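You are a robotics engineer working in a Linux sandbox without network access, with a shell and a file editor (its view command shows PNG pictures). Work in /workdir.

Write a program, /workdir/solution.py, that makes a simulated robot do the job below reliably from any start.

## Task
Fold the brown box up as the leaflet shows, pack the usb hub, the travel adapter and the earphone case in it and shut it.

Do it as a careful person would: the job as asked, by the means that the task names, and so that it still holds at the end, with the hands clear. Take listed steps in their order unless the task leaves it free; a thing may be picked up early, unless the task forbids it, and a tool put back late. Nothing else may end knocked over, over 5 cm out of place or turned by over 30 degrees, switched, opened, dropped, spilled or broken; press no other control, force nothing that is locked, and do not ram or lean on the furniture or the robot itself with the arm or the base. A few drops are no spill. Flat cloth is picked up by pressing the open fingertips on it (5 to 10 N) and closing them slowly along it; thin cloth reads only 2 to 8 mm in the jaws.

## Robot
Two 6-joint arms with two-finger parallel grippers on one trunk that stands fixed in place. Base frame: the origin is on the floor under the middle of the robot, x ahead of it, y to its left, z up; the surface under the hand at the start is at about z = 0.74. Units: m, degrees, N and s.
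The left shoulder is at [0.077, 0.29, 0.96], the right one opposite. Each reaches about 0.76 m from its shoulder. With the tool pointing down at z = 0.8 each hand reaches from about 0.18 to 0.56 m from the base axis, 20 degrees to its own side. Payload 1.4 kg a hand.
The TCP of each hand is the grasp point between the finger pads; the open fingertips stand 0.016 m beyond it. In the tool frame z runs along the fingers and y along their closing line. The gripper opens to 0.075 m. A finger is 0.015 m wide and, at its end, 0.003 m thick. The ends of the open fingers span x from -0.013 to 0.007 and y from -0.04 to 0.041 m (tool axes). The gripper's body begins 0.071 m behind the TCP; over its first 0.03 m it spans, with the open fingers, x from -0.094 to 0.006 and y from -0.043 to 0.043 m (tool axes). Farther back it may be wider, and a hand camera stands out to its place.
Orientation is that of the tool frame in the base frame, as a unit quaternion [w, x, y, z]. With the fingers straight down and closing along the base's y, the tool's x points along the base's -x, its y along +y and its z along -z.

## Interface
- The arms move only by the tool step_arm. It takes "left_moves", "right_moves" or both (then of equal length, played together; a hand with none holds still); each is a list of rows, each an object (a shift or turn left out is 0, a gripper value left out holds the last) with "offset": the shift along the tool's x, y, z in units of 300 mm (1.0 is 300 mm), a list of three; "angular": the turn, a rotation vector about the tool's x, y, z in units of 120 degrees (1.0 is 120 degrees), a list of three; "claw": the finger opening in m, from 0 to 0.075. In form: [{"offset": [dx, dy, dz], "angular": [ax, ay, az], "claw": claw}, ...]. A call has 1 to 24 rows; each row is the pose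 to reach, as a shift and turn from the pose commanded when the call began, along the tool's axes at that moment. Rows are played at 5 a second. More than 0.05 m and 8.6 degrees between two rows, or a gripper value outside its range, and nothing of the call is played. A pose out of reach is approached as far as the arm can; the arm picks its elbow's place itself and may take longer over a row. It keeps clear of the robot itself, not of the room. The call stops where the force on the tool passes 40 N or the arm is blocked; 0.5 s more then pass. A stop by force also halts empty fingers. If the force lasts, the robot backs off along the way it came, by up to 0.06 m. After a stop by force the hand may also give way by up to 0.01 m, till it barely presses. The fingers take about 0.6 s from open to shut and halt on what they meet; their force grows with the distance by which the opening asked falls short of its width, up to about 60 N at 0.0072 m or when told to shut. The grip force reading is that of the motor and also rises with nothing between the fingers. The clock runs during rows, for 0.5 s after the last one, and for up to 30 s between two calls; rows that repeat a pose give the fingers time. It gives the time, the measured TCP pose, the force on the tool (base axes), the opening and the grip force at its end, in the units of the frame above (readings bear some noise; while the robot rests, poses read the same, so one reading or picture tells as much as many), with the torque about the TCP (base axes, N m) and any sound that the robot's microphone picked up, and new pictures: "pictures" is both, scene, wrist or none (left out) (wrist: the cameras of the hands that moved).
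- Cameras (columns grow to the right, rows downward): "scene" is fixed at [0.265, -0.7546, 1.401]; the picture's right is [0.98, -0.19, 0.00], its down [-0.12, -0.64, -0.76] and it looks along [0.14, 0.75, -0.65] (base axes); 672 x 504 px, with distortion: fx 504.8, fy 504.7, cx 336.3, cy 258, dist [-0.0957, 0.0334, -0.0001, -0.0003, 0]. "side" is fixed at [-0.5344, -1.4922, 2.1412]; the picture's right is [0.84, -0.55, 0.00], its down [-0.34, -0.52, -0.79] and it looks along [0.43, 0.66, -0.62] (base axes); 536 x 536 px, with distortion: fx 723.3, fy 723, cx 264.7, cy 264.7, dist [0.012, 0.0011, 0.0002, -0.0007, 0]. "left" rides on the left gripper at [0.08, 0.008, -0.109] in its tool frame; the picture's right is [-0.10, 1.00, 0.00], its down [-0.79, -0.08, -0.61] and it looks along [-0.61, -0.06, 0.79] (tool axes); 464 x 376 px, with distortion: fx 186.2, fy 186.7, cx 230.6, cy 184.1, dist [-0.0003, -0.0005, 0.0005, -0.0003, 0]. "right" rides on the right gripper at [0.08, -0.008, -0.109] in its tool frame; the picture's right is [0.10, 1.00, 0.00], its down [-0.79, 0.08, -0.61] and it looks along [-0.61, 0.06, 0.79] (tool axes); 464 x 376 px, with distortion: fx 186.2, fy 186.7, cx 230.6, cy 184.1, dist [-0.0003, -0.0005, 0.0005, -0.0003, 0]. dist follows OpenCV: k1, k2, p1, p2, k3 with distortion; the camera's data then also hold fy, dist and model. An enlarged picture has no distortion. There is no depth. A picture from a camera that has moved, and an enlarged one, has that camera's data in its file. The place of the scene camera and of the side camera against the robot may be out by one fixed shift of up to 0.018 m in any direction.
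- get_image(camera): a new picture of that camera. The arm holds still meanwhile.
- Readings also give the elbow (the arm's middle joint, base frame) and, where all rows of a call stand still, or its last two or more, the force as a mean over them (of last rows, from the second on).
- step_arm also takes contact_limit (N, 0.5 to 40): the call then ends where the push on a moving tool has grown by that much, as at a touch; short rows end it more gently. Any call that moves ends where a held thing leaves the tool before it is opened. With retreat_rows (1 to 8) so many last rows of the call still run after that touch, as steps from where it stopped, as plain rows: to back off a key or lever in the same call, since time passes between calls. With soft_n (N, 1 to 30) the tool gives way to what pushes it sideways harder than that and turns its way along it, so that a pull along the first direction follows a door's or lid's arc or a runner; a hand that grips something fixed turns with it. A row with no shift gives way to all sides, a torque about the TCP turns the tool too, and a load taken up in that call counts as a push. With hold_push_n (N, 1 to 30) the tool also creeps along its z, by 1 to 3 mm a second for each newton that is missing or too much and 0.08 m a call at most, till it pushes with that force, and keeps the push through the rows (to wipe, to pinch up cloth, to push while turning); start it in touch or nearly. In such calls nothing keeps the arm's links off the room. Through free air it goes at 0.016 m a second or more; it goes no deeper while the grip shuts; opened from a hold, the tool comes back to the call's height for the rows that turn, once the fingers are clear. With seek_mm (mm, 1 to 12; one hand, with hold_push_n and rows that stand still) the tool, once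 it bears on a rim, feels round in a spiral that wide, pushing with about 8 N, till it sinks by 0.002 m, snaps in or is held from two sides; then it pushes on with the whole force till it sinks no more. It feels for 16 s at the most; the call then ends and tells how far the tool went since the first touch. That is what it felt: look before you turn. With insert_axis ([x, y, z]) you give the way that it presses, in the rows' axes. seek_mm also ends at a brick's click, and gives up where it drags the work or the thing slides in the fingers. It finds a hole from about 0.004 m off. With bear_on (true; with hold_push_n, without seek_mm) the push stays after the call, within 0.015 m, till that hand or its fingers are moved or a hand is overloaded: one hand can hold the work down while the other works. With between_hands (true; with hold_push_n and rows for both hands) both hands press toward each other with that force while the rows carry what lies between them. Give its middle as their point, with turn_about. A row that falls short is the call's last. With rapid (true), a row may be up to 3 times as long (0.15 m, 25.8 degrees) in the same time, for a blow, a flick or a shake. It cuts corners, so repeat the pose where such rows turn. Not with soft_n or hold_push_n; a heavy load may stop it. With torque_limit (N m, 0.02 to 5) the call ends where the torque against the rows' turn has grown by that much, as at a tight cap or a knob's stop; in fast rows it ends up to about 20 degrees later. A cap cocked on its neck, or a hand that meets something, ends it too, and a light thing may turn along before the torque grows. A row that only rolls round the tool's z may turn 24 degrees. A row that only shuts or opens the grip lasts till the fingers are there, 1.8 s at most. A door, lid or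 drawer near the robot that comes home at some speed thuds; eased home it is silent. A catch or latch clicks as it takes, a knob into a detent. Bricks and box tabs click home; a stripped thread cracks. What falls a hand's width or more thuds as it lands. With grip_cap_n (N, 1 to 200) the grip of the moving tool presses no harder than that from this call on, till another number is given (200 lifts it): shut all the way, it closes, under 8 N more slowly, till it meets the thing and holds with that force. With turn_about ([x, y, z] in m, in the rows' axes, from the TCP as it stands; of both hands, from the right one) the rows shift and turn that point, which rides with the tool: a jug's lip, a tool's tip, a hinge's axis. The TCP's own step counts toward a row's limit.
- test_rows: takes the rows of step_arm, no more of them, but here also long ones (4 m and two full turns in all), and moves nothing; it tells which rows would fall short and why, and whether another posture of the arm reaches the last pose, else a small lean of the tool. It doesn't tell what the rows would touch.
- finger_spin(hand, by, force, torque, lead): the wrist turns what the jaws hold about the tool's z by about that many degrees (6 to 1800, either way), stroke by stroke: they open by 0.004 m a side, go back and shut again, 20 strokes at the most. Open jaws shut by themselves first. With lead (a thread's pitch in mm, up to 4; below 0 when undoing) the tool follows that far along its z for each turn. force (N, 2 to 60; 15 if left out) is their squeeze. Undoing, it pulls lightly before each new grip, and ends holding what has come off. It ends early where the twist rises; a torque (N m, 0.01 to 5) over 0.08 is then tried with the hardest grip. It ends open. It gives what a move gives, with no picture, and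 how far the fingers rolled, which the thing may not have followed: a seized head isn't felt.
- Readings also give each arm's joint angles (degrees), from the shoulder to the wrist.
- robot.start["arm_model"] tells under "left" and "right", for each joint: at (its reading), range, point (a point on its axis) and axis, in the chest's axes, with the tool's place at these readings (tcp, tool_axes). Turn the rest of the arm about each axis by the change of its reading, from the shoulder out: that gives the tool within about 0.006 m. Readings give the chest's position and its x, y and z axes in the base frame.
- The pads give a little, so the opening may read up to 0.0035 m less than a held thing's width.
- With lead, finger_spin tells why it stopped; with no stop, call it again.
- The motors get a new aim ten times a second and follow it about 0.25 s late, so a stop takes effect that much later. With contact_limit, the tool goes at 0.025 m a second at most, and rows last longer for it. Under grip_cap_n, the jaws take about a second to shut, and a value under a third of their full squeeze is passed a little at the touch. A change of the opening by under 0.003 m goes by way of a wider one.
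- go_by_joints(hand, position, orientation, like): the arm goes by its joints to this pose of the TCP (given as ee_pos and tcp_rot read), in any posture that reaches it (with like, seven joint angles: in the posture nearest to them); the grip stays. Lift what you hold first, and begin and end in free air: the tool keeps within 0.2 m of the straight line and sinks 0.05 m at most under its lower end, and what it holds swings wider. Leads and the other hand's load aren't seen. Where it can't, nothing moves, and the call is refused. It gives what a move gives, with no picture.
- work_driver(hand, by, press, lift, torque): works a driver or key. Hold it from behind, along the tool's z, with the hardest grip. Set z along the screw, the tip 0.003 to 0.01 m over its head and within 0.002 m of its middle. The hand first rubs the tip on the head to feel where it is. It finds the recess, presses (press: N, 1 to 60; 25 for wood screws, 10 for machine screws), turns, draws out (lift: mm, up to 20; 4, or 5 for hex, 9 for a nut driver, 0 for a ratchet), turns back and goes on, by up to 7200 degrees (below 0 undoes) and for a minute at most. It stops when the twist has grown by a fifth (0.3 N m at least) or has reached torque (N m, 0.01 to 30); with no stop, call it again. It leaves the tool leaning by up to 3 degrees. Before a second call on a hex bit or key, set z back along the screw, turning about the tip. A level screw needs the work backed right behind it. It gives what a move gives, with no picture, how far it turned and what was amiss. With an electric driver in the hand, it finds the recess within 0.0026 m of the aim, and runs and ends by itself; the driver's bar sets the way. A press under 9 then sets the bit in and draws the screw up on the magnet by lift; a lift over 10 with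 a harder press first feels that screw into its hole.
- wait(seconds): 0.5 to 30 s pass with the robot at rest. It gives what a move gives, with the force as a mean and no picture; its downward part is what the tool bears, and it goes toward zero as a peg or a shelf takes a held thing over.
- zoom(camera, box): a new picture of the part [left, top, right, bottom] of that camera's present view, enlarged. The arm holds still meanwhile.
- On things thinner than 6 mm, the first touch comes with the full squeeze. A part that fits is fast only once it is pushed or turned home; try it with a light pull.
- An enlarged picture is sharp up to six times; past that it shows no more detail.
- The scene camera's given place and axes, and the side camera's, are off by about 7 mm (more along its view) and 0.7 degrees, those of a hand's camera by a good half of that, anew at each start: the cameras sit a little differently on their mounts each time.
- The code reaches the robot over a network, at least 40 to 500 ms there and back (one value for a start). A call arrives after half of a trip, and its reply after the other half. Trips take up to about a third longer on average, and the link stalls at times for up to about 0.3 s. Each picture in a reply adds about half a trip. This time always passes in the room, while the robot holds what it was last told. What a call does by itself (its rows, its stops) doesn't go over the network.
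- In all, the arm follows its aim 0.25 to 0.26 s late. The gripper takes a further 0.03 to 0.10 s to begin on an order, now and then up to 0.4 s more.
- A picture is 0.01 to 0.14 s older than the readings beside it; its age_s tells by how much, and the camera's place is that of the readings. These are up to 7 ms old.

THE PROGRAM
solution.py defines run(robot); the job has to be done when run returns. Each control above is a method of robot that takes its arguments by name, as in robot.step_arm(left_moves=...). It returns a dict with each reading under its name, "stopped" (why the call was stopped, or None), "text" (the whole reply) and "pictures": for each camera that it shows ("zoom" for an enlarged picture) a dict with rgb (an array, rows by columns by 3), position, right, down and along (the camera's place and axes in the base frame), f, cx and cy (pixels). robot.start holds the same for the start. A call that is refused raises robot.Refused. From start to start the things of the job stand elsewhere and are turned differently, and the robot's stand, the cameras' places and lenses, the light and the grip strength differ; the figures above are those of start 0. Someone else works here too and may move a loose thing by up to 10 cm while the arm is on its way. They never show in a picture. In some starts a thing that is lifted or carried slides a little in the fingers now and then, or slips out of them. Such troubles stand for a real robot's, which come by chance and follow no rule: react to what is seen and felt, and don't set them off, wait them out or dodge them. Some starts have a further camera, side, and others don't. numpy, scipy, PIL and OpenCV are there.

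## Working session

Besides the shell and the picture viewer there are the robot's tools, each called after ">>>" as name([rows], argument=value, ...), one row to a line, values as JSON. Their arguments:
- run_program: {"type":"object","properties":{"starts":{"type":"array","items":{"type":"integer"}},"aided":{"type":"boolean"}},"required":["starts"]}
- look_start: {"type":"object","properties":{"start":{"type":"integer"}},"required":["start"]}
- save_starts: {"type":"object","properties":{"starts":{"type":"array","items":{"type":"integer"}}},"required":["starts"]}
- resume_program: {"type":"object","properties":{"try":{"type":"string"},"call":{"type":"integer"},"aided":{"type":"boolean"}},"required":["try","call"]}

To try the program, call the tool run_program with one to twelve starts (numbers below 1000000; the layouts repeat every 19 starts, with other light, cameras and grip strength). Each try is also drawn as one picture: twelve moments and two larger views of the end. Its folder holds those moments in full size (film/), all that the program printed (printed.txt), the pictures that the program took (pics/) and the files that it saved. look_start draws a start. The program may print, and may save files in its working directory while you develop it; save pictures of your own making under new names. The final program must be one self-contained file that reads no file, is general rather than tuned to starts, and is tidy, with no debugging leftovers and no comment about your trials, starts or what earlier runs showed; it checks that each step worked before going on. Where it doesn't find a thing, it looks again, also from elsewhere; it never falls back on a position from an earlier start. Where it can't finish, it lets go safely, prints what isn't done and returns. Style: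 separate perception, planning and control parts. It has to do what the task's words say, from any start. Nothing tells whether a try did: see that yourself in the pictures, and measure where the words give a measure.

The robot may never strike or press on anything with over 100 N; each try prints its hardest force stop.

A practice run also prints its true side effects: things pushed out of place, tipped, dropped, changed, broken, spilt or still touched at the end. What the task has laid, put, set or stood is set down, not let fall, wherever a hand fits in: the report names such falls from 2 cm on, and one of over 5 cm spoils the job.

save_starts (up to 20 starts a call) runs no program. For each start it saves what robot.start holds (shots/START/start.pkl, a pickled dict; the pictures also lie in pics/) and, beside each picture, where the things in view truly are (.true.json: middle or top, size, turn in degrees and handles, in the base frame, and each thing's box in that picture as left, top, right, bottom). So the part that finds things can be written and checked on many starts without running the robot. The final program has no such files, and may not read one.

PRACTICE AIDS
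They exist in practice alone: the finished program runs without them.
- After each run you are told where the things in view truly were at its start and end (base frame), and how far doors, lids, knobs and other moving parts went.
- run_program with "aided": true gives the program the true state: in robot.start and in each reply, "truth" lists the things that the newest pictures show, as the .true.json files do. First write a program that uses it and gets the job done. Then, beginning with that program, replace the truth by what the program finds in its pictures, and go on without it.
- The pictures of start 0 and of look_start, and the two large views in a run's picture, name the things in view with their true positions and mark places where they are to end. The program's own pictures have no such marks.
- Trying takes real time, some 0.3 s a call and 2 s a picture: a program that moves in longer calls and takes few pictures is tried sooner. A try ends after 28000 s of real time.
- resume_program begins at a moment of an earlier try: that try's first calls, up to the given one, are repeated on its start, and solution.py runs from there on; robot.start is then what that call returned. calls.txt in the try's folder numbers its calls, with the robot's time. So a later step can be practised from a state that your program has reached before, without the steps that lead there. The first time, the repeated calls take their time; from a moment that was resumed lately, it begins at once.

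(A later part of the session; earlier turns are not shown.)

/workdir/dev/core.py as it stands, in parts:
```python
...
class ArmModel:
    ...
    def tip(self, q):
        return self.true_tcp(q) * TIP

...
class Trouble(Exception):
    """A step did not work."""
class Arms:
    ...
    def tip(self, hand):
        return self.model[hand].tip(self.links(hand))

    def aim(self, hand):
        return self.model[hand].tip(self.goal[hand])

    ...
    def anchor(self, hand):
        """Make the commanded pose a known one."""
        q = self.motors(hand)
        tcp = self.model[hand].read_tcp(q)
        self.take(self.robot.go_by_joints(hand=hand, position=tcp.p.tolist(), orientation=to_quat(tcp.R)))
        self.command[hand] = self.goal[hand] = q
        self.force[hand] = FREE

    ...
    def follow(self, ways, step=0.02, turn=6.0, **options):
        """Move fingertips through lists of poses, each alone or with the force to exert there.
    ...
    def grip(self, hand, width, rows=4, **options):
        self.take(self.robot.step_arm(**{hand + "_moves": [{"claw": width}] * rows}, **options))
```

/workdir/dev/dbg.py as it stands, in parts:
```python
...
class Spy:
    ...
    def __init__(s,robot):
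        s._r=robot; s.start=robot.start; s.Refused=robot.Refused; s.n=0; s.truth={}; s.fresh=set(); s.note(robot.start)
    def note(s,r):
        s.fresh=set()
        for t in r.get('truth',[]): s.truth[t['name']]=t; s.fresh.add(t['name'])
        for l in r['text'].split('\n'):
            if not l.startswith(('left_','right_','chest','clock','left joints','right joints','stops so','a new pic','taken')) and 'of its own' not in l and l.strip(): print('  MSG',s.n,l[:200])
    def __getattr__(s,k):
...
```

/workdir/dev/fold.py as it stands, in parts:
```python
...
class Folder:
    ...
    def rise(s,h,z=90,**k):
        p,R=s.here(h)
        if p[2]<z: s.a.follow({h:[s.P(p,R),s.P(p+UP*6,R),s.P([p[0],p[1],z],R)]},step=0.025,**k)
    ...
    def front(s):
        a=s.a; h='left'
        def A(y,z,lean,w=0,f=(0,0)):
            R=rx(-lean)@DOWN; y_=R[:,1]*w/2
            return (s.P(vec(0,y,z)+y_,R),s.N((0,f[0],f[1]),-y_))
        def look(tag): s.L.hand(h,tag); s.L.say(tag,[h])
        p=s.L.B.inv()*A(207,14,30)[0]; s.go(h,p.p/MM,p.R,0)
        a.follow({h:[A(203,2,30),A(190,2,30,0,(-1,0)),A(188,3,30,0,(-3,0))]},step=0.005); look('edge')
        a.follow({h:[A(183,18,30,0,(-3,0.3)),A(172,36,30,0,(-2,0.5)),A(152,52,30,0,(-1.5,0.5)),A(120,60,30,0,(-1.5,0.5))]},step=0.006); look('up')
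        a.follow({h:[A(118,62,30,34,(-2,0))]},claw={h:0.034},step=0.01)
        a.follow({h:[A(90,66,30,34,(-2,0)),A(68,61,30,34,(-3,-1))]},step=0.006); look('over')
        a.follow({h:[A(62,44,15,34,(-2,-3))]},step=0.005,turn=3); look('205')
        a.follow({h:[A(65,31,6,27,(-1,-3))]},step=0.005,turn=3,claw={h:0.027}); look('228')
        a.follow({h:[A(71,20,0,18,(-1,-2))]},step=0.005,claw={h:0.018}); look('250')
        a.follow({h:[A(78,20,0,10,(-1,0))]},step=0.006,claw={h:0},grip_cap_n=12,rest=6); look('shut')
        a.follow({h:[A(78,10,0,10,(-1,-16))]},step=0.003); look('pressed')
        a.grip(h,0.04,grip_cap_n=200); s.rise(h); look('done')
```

View /workdir/pics/last.png

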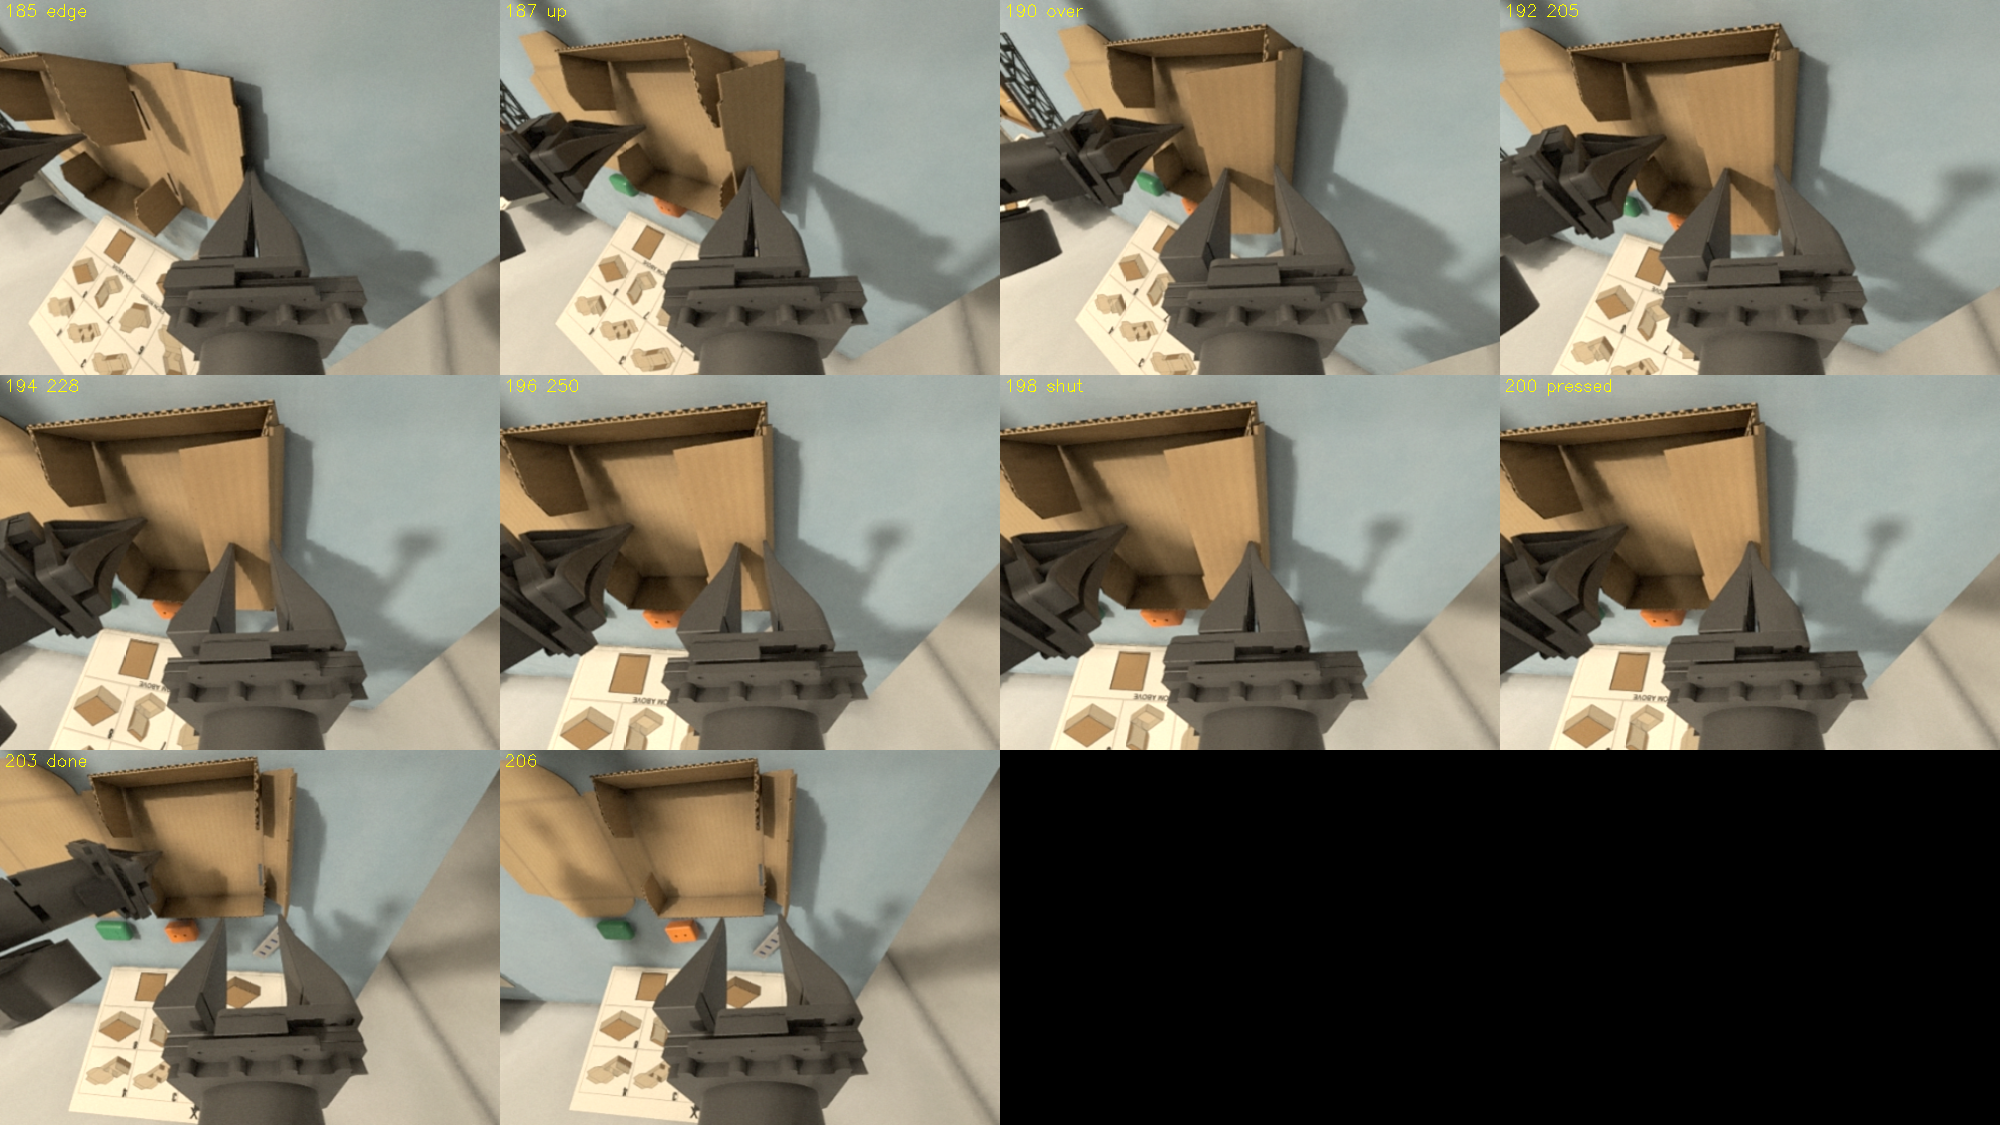

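```bash
cd /workdir/dev; python3 - <<'E'
s=open('fold.py').read()
i=s.index("        a.follow({h:[A(118,62,30,34")
s=s[:i]+'''        a.follow({h:[A(120,61,32,48,(-1.5,0))]},claw={h:0.048},step=0.01)
        a.follow({h:[A(100,70,32,48,(-1.5,0)),A(77,71,32,48,(-2,-.5)),A(62,63,30,48,(-2,-1))]},step=0.006); look('170')
        a.follow({h:[A(59,53,26,40,(-1.5,-2))]},step=0.004,turn=3,claw={h:0.040}); look('190')
        a.follow({h:[A(61,42,18,34,(-1,-3))]},step=0.004,turn=3,claw={h:0.034}); look('210')
        if a.tip(h).p[2]-a.aim(h).p[2]>0.010: raise Trouble('jam')
        a.follow({h:[A(65,31,9,27,(-1,-3))]},step=0.004,turn=3,claw={h:0.027}); look('230')
        a.follow({h:[A(71,22,0,19,(-1,-2))]},step=0.004,turn=3,claw={h:0.019}); look('250')
        a.follow({h:[A(78,22,0,10,(-1,0))]},step=0.006,claw={h:0},grip_cap_n=12,rest=6); look('shut')
        a.follow({h:[A(78,14,0,10,(-1,-14))]},step=0.003); look('pressed')
        a.follow({h:[A(78,14,0,10)]},step=0.003)
        a.grip(h,0.04,grip_cap_n=200); a.anchor(h); s.rise(h); look('done')
'''
open('fold.py','w').write(s)
s=open('dbg.py').read()
s=s.replace(" and 'of its own' not in l"," and not ('of its own' in l and s.n>0 and l in s.seen)").replace("print('  MSG',s.n,l[:200])","print('  MSG',s.n,l[:200]); s.seen.add(l)").replace("s._r=robot;","s._r=robot; s.seen=set();")
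open('dbg.py','w').write(s)
E
```

```text
(no output)
```

>>> resume_program(try="050_start0", call=180, aided=true)

```text
start 0: the program ran to its end; ended at 459 s after 14 calls; force stops 0; side effects: kit box is still touched; kit box inner is still touched; picture: runs/052_start0/film.png
truly, at the start (base frame, m): brown box middle [0.357, -0.037, 0.741], turned 174.0 degrees; usb hub middle [0.577, 0.141, 0.749], turned -31.0 degrees; brown box inside top [0.357, -0.039, 0.743], turned 174.0 degrees; travel adapter middle [0.551, -0.027, 0.754], turned 99.0 degrees; earphone case middle [0.551, -0.166, 0.752], turned 84.0 degrees; brown box right front ear middle [0.262, 0.085, 0.741], turned to -0.0 degrees (shut 90.0, open 0.0); brown box back wall middle [0.346, -0.149, 0.741], turned to -0.0 degrees (shut 90.0, open 0.0); brown box inner wall middle [0.374, 0.131, 0.741], turned to -0.0 degrees (shut 90.0, open 0.0); brown box wall top middle [0.371, 0.103, 0.741], turned to -0.0 degrees (shut 90.0, open 0.0); brown box right back ear middle [0.239, -0.138, 0.741], turned to 0.0 degrees (shut 90.0, open 0.0); brown box front wall middle [0.368, 0.074, 0.741], turned to -0.0 degrees (shut 90.0, open 0.0); brown box lid middle [0.335, -0.256, 0.741], turned to 0.0 degrees (shut 90.0, open 0.0); brown box right lid wing middle [0.238, -0.249, 0.741], turned to 0.0 degrees (shut 90.0, open 0.0); brown box right side middle [0.25, -0.027, 0.741], turned to -0.0 degrees (shut 90.0, open 0.0); brown box left back ear middle [0.452, -0.159, 0.741], turned to 0.0 degrees (shut 90.0, open 0.0); brown box left lid wing middle [0.431, -0.269, 0.741], turned to 0.0 degrees (shut 90.0, open 0.0)
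truly, at the end (base frame, m): brown box middle [0.396, 0.037, 0.741], turned -177.0 degrees; usb hub middle [0.577, 0.141, 0.749], turned -31.0 degrees; brown box inside top [0.396, 0.036, 0.743], turned -177.0 degrees; travel adapter middle [0.551, -0.027, 0.754], turned 99.0 degrees; earphone case middle [0.555, -0.165, 0.752], turned 89.0 degrees; brown box wall top middle [0.392, 0.12, 0.796], turned to 13.2 degrees (shut 90.0, open 0.0); brown box inner wall middle [0.393, 0.094, 0.8], turned to 69.8 degrees (shut 90.0, open 0.0); brown box front wall middle [0.392, 0.122, 0.767], turned to 93.4 degrees (shut 90.0, open 0.0); brown box back wall middle [0.401, -0.075, 0.741], turned to 0.2 degrees (shut 90.0, open 0.0); brown box right back ear middle [0.34, -0.05, 0.773], turned to 85.9 degrees (shut 90.0, open 0.0); brown box left back ear middle [0.457, -0.043, 0.771], turned to 89.9 degrees (shut 90.0, open 0.0); brown box right front ear middle [0.333, 0.111, 0.773], turned to 104.3 degrees (shut 90.0, open 0.0); brown box left front ear middle [0.451, 0.113, 0.771], turned to 110.8 degrees (shut 90.0, open 0.0); brown box right side middle [0.309, 0.033, 0.766], turned to 77.1 degrees (shut 90.0, open 0.0); brown box left side middle [0.482, 0.041, 0.767], turned to 80.1 degrees (shut 90.0, open 0.0); brown box lid middle [0.406, -0.182, 0.742], turned to -0.2 degrees (shut 90.0, open 0.0)
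truly, parts that move: brown box right front ear turns from 90 (shut) to 0 (open) degrees: -0 at the start, -0 to 104.3 on the way, 104.3 at the end; brown box back wall turns from 90 (shut) to 0 (open) degrees: -0 at the start, -0 to 0.2 on the way, 0.2 at the end; brown box inner wall turns from 90 (shut) to 0 (open) degrees: -0 at the start, -0 to 71.7 on the way, 69.8 at the end; brown box wall top turns from 90 (shut) to 0 (open) degrees: -0 at the start, -0 to 17.2 on the way, 13.2 at the end; brown box right back ear turns from 90 (shut) to 0 (open) degrees: 0 at the start, 0 to 85.9 on the way, 85.9 at the end; brown box front wall turns from 90 (shut) to 0 (open) degrees: -0 at the start, -0 to 93.4 on the way, 93.4 at the end; brown box lid turns from 90 (shut) to 0 (open) degrees: 0 at the start, -0.2 to 0 on the way, -0.2 at the end; brown box right lid wing turns from 90 (shut) to 0 (open) degrees: 0 at the start, 0 to 0 on the way, 0 at the end
[185] edge: l [ -3.7 187.8   0.4] e[-3.7 -0.2 -2.6] F[2 4 0] w0.0 box [0.396, 0.037, 0.741] 3 tilt 0 Rs=75 Ls=81 Rfe=75 Lfe=86 Rbe=86 Lbe=90 top=2 in=13
[187] up: l [ -4.7 127.3  56.6] e[-4.7  7.3 -3.4] F[-1  3 -1] w0.0 box [0.396, 0.037, 0.741] 3 tilt 0 Rs=75 Ls=81 Rfe=75 Lfe=86 Rbe=86 Lbe=90 fw=22 top=17 in=72
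[190] 170: l [-4.6 76.9 55.7] e[-4.6 -5.9  4.7] F[-4  1  2] w48.5 box [0.396, 0.037, 0.741] 3 tilt 0 Rs=75 Ls=81 Rfe=91 Lfe=88 Rbe=86 Lbe=90 fw=85 top=13 in=66
[192] 190: l [-4.  69.7 54.3] e[-4.  -7.3 10.1] F[-4  1  6] w39.9 box [0.396, 0.037, 0.741] 3 tilt 0 Rs=76 Ls=81 Rfe=100 Lfe=92 Rbe=86 Lbe=90 fw=91 top=12 in=68
[194] 210: l [-4.1 69.6 53.1] e[-4.1 -7.6 16.4] F[-4  3 10] w33.8 box [0.396, 0.037, 0.741] 3 tilt 0 Rs=77 Ls=80 Rfe=104 Lfe=111 Rbe=86 Lbe=90 fw=93 top=13 in=70
Traceback (most recent call last):
  File "/workdir/dev/dbg.py", line 66, in run
    try: f(robot,box)
         ~^^^^^^^^^^^
  File "/workdir/dev/exp.py", line 5, in run
    F.front(); F.park('right'); L.hand('left'); L.B=L.r.box(); L.say(); L.mark('front')
    ~~~~~~~^^
  File "/workdir/dev/fold.py", line 146, in front
    if a.tip(h).p[2]-a.aim(h).p[2]>0.010: raise Trouble('jam')
                                          ^^^^^^^^^^^^^^^^^^^^
core.Trouble: jam
```

View /workdir/pics/last.png

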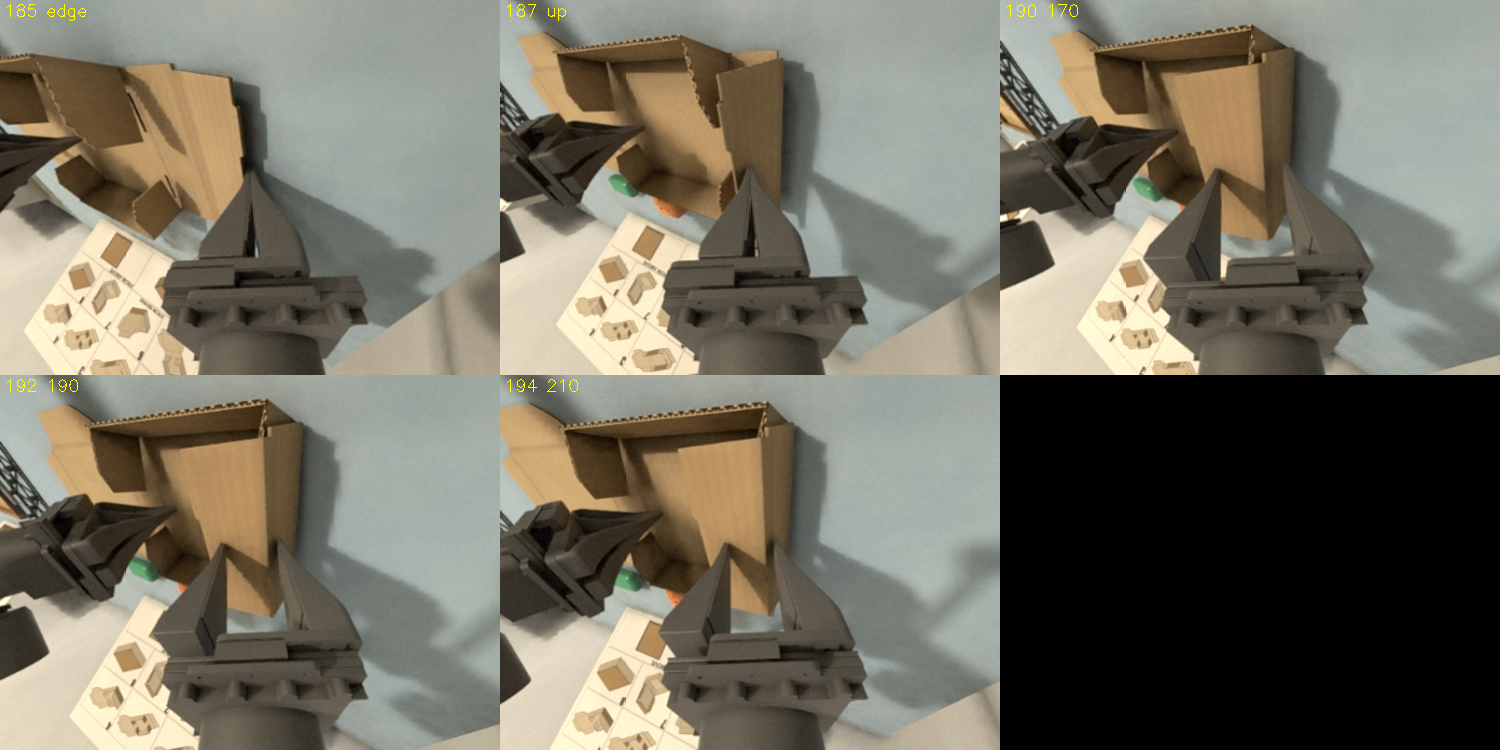

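```bash
cd /workdir; ls; ls dev; wc -l dev/*.py; cat dev/core.py
```

```text
dev
pics
runs
sheet.py
shots
solution.py
start0
t.py
__pycache__
cal.pkl
calib.pkl
cl1.py
cl2.py
clear.pkl
clear2.pkl
clear_a.pkl
core.py
ctl.py
dbg.py
e1.py
exp.py
fold.py
geo.py
k.pkl
kin.py
lib0.py
mkcal.py
ortho.py
reach.py
spheres.pkl
t.py
t2.py
vis.py
   21 dev/cl1.py
   38 dev/cl2.py
  328 dev/core.py
   91 dev/ctl.py
   69 dev/dbg.py
   22 dev/e1.py
    5 dev/exp.py
  152 dev/fold.py
   41 dev/geo.py
   25 dev/kin.py
   54 dev/lib0.py
   31 dev/mkcal.py
   19 dev/ortho.py
   12 dev/reach.py
    7 dev/t.py
   50 dev/t2.py
   71 dev/vis.py
 1036 total
import cv2
import numpy as np

HANDS = ("left", "right")
TABLE_Z = 0.74
MM = 0.001


# ---------------------------------------------------------------- geometry

def vec(*a):
    return np.array(a, float)


def unit(v):
    v = np.asarray(v, float)
    return v / np.linalg.norm(v)


def cross(a, b):
    return vec(a[1] * b[2] - a[2] * b[1], a[2] * b[0] - a[0] * b[2], a[0] * b[1] - a[1] * b[0])


def rot(v):
    """Rotation matrix of a rotation vector."""
    return cv2.Rodrigues(np.asarray(v, float))[0]


def rotvec(R):
    """Rotation vector of a rotation matrix."""
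    v = 0.5 * vec(R[2, 1] - R[1, 2], R[0, 2] - R[2, 0], R[1, 0] - R[0, 1])
    s, c = np.linalg.norm(v), 0.5 * (np.trace(R) - 1)
    if s > 1e-6:
        return v * np.arctan2(s, c) / s
    return v if c > 0 else cv2.Rodrigues(R)[0].ravel()


def rx(deg):
    return rot(vec(np.radians(deg), 0, 0))


def ry(deg):
    return rot(vec(0, np.radians(deg), 0))


def rz(deg):
    return rot(vec(0, 0, np.radians(deg)))


def nearest_rotation(M):
    u, _, v = np.linalg.svd(M)
    return u @ v


def from_quat(q):
    w, x, y, z = unit(q)
    return np.array([[1 - 2 * (y * y + z * z), 2 * (x * y - z * w), 2 * (x * z + y * w)],
                     [2 * (x * y + z * w), 1 - 2 * (x * x + z * z), 2 * (y * z - x * w)],
                     [2 * (x * z - y * w), 2 * (y * z + x * w), 1 - 2 * (x * x + y * y)]])


def to_quat(R):
    v = rotvec(R)
    a = np.linalg.norm(v)
    return [float(np.cos(a / 2))] + (v * 0.5 * np.sinc(a / 2 / np.pi)).tolist()


class Pose:
    """A rigid frame: origin p and axes R."""

    def __init__(self, p, R):
        self.p, self.R = np.asarray(p, float), R

    def __mul__(self, other):
        return Pose(self.p + self.R @ other.p, self.R @ other.R)

    def __call__(self, points):
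        return np.asarray(points, float) @ self.R.T + self.p

    def inv(self):
        return Pose(-self.R.T @ self.p, self.R.T)

    def shifted(self, d):
        return Pose(self.p + d, self.R)

    def toward(self, other, t):
        return Pose(self.p + (other.p - self.p) * t, self.R @ rot(rotvec(self.R.T @ other.R) * t))

    def gap(self, other):
        """Distance and angle (degrees) to another frame."""
        return np.linalg.norm(other.p - self.p), np.degrees(np.linalg.norm(rotvec(self.R.T @ other.R)))


DOWN = np.diag([-1.0, 1.0, -1.0])


# ---------------------------------------------------------------- arm model

JOINTS = [0, 1, 3, 4, 5, 6]
TIP = Pose(vec(0, 0, 0.016), np.eye(3))
LEAST_ELBOW = np.radians(42)
HOME_JOINTS = np.radians([25, 25, 90, 55, 90, 0])


class ArmModel:
    """Kinematics as the motors read them, and as the hand camera shows them to be."""

    # joint zeros, base shift, base tilt, sag, link lengths, camera shift, camera turn
    PRIOR = np.r_[0.02, 0.02, 0.02, 0.10, 0.05, 0.05, [0.02] * 3, [0.02] * 3,
                  0.001, 0.002, 0.006, 0.006, [0.003] * 2, [0.004] * 3, [0.006] * 3]

    def __init__(self, model, chest):
        self.zero = np.radians(np.array(model["at"])[JOINTS])
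        self.limits = np.radians(np.array(model["range"])[JOINTS])
        self.points = np.array(model["point"])[JOINTS] + chest
        self.axes = np.array([unit(a) for a in np.array(model["axis"])[JOINTS]])
        self.tool = Pose(np.array(model["tcp"]) + chest, nearest_rotation(np.array(model["tool_axes"]).T))
        self.errors = np.zeros(len(self.PRIOR))
        self.mount = None

    def chain(self, q):
        """The TCP, and each joint's point and axis."""
        R, t = np.eye(3), np.zeros(3)
        points, axes = [], []
        for a, p, d in zip(self.axes, self.points, q - self.zero):
            points.append(R @ p + t)
            axes.append(R @ a)
            R = R @ rot(a * d)
            t = points[-1] - R @ p
        return Pose(t, R) * self.tool, np.array(points), np.array(axes)

    def read_tcp(self, q):
        return self.chain(q)[0]

    def true_tcp(self, q, errors=None):
        e = self.errors if errors is None else errors
        tcp, points, axes = self.chain(q)
        centres = np.array([(points[1] + points[2]) / 2, (points[2] + points[3]) / 2, points[4],
                            tcp(vec(-0.044, 0, -0.1))])
        weights = vec(13.7, 9.8, 6.9, 8.8)
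        q = q + e[:6]
        for j in range(1, 5):
            first = min(j - 1, 3)
            lever = weights[first:] @ (centres[first:] - points[j])
            q[j] += e[11 + j] * (axes[j][1] * lever[0] - axes[j][0] * lever[1])
        tcp, points, _ = self.chain(q)
        p = tcp.p + e[16] * unit(points[2] - points[1]) + e[17] * unit(points[3] - points[2])
        tilt = rot(e[9:12])
        return Pose(self.points[0] + tilt @ (p - self.points[0]) + e[6:9], tilt @ tcp.R)

    def tip(self, q):
        return self.true_tcp(q) * TIP

    def true_mount(self, errors=None):
        e = self.errors if errors is None else errors
        return Pose(self.mount.p + e[18:21], rot(e[21:24]) @ self.mount.R)

    def camera(self, q, errors=None):
        return self.true_tcp(q, errors) * self.true_mount(errors)

    def solve(self, goal, q, forward=None, margin=0.0):
        """Joint angles near q that bring the fingertips (or another frame) to goal, and what is left over."""
        forward = forward or self.tip
        low, high = self.limits[:, 0] + margin, self.limits[:, 1] - margin
        if margin:
            low[2] = LEAST_ELBOW
        for _ in range(40):
            now = forward(q)
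            miss = np.r_[goal.p - now.p, 0.2 * rotvec(goal.R @ now.R.T)]
            if np.linalg.norm(miss) < 2e-5:
                break
            _, points, axes = self.chain(q)
            J = np.vstack([np.cross(axes, now.p - points).T, 0.2 * axes.T])
            step = np.linalg.solve(J.T @ J + 2e-5 * np.eye(6), J.T @ miss)
            q = np.clip(q + step * min(1, 0.3 / np.abs(step).max()), low, high)
        return q, np.linalg.norm(miss)


# ---------------------------------------------------------------- control

FREE = np.zeros(6)


def wrench(force, lever=(0, 0, 0)):
    """A force that acts at a lever from the middle of the fingertips."""
    return np.r_[force, cross(lever, force)]


class Trouble(Exception):
    """A step did not work."""


class Arms:
    """Moves both arms along paths of true fingertip poses, making up for the joints' friction."""

    LAG_UP = np.radians([0.60, 1.40, 1.10, 1.35, 1.35, 1.02])
    LAG_DOWN = np.radians([0.65, 1.70, 1.25, 1.45, 1.25, 1.02])
    PLAY = np.radians(0.15)
    STIFFNESS = vec(80, 80, 80, 10, 10, 10)

    def __init__(self, robot):
        self.robot, self.reply = robot, robot.start
        chest = np.round(robot.start["chest position"], 3)
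        self.model = {h: ArmModel(robot.start["arm_model"][h], chest) for h in HANDS}
        self.command = {h: self.motors(h) for h in HANDS}
        self.goal = dict(self.command)
        self.force = {h: FREE for h in HANDS}

    def motors(self, hand):
        r, m = self.reply, self.model[hand]
        read = Pose(r[hand + "_ee_pos"], from_quat(r[hand + "_tcp_rot"]))
        return m.solve(read, np.radians(np.array(r[hand + "_joint angles"])[JOINTS]), m.read_tcp)[0]

    def links(self, hand):
        """The joints' angles behind the gears' play."""
        q = self.motors(hand)
        return q - self.PLAY * np.clip((self.command[hand] - q) / (0.6 * self.LAG_UP), -1, 1)

    def tip(self, hand):
        return self.model[hand].tip(self.links(hand))

    def aim(self, hand):
        return self.model[hand].tip(self.goal[hand])

    def width(self, hand):
        return self.reply[hand + "_width"]

    def take(self, reply):
        self.reply = reply
        return reply

    def anchor(self, hand):
        """Make the commanded pose a known one."""
        q = self.motors(hand)
        tcp = self.model[hand].read_tcp(q)
        self.take(self.robot.go_by_joints(hand=hand, position=tcp.p.tolist(), orientation=to_quat(tcp.R)))
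        self.command[hand] = self.goal[hand] = q
        self.force[hand] = FREE

    def strain(self, hand, q, force):
        """How far the command has to lead the joints for the fingertips to exert this force and torque."""
        tcp, points, axes = self.model[hand].chain(q)
        return (np.cross(axes, tcp(TIP.p) - points) @ force[:3] + axes @ force[3:]) / self.STIFFNESS

    def commands(self, hand, path, forces, touching):
        at = self.goal[hand] if touching else self.links(hand)
        load = self.strain(hand, self.goal[hand], self.force[hand])
        command, out = self.command[hand] - load, []
        for q, force in zip(path, forces):
            moves = np.abs(q - at) > np.radians(0.12)
            lag = np.where(q > at, self.LAG_UP, -self.LAG_DOWN)
            if not out:
                out.append(np.where(moves, at + 0.85 * lag, command) + load)
            command, at = np.where(moves, q + lag, command), np.where(moves, q, at)
            out.append(command + self.strain(hand, q, force))
        return out

    def play(self, paths, forces, claw=None, rest=1, touching=(), **options):
        """Run joint paths, one row a point."""
        claw = claw or {}
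        todo = {h: self.commands(h, path, forces[h], h in touching or self.force[h].any()) for h, path in paths.items()}
        rows = [{h: self.command[h] for h in todo}]
        for i in range(max(map(len, todo.values())) + rest):
            a, b = rows[-1], {h: c[min(i, len(c) - 1)] for h, c in todo.items()}
            gaps = [self.model[h].read_tcp(a[h]).gap(self.model[h].read_tcp(b[h])) for h in todo]
            n = int(max(max(d / 0.044, t / 7.8) for d, t in gaps)) + 1
            rows += [{h: a[h] + (b[h] - a[h]) * (k + 1) / n for h in todo} for k in range(n)]
        for i in range(1, len(rows), 24):
            part, moves = rows[i:i + 24], {}
            for h in todo:
                back = self.model[h].read_tcp(self.command[h]).inv()
                steps = [back * self.model[h].read_tcp(row[h]) for row in part]
                moves[h + "_moves"] = [{"offset": (s.p / 0.3).tolist(),
                                        "angular": (np.degrees(rotvec(s.R)) / 120).tolist(),
                                        **({"claw": claw[h]} if h in claw else {})} for s in steps]
            reply = self.take(self.robot.step_arm(**moves, **options))
            self.command.update(part[-1])
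            if reply["stopped"] or "out of reach" in reply["text"]:
                for h in todo:
                    self.anchor(h)
                raise Trouble(reply["stopped"] or "a pose is out of reach")
        for h in paths:
            self.goal[h], self.force[h] = paths[h][-1], forces[h][-1]

    def follow(self, ways, step=0.02, turn=6.0, **options):
        """Move fingertips through lists of poses, each alone or with the force to exert there.

        The lists of two hands are played in step."""
        ways = {h: [p if isinstance(p, tuple) else (p, FREE) for p in (w if isinstance(w, list) else [w])]
                for h, w in ways.items()}
        count = max(map(len, ways.values()))
        ways = {h: [(self.aim(h), self.force[h])] + w + [w[-1]] * (count - len(w)) for h, w in ways.items()}
        paths, forces = {h: [self.goal[h]] for h in ways}, {h: [] for h in ways}
        for i in range(count):
            legs = {h: w[i] + w[i + 1] for h, w in ways.items()}
            n = 1 + int(max(max(a.gap(b)[0] / step, a.gap(b)[1] / turn, np.linalg.norm(g - f) / 3)
                            for a, f, b, g in legs.values()))
            for h, (a, f, b, g) in legs.items():
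                for t in np.arange(1, n + 1) / n:
                    q, miss = self.model[h].solve(a.toward(b, t), paths[h][-1], margin=0.05)
                    if miss > 0.004:
                        raise Trouble("a pose is out of the %s arm's reach (%d, %s, %s)" % (h, i, miss, np.degrees(q)))
                    paths[h].append(q)
                    forces[h].append(f + (g - f) * t)
        self.play({h: p[1:] for h, p in paths.items()}, forces, **options)

    def settle(self, hand, within=0.0012, tries=3):
        """Take out what friction has left of the last free move."""
        for _ in range(tries):
            if self.tip(hand).gap(self.aim(hand))[0] < within:
                return
            miss = np.clip(self.goal[hand] - self.links(hand), -0.02, 0.02)
            lag = np.where(miss > 0, self.LAG_UP, -self.LAG_DOWN)
            ahead = self.command[hand] - self.links(hand)
            command = np.where(ahead * np.sign(miss) > 0.6 * np.abs(lag), self.command[hand] + miss,
                               self.goal[hand] + 0.9 * lag)
            self.send(hand, np.where(np.abs(miss) > np.radians(0.12), command, self.command[hand]))

    def send(self, hand, command):
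        m = self.model[hand]
        s = m.read_tcp(self.command[hand]).inv() * m.read_tcp(command)
        rows = [{"offset": (s.p * k / 0.3).tolist(), "angular": (np.degrees(rotvec(s.R)) * k / 120).tolist()}
                for k in (0.5, 1, 1)]
        self.take(self.robot.step_arm(**{hand + "_moves": rows}))
        self.command[hand] = command

    def grip(self, hand, width, rows=4, **options):
        self.take(self.robot.step_arm(**{hand + "_moves": [{"claw": width}] * rows}, **options))
```

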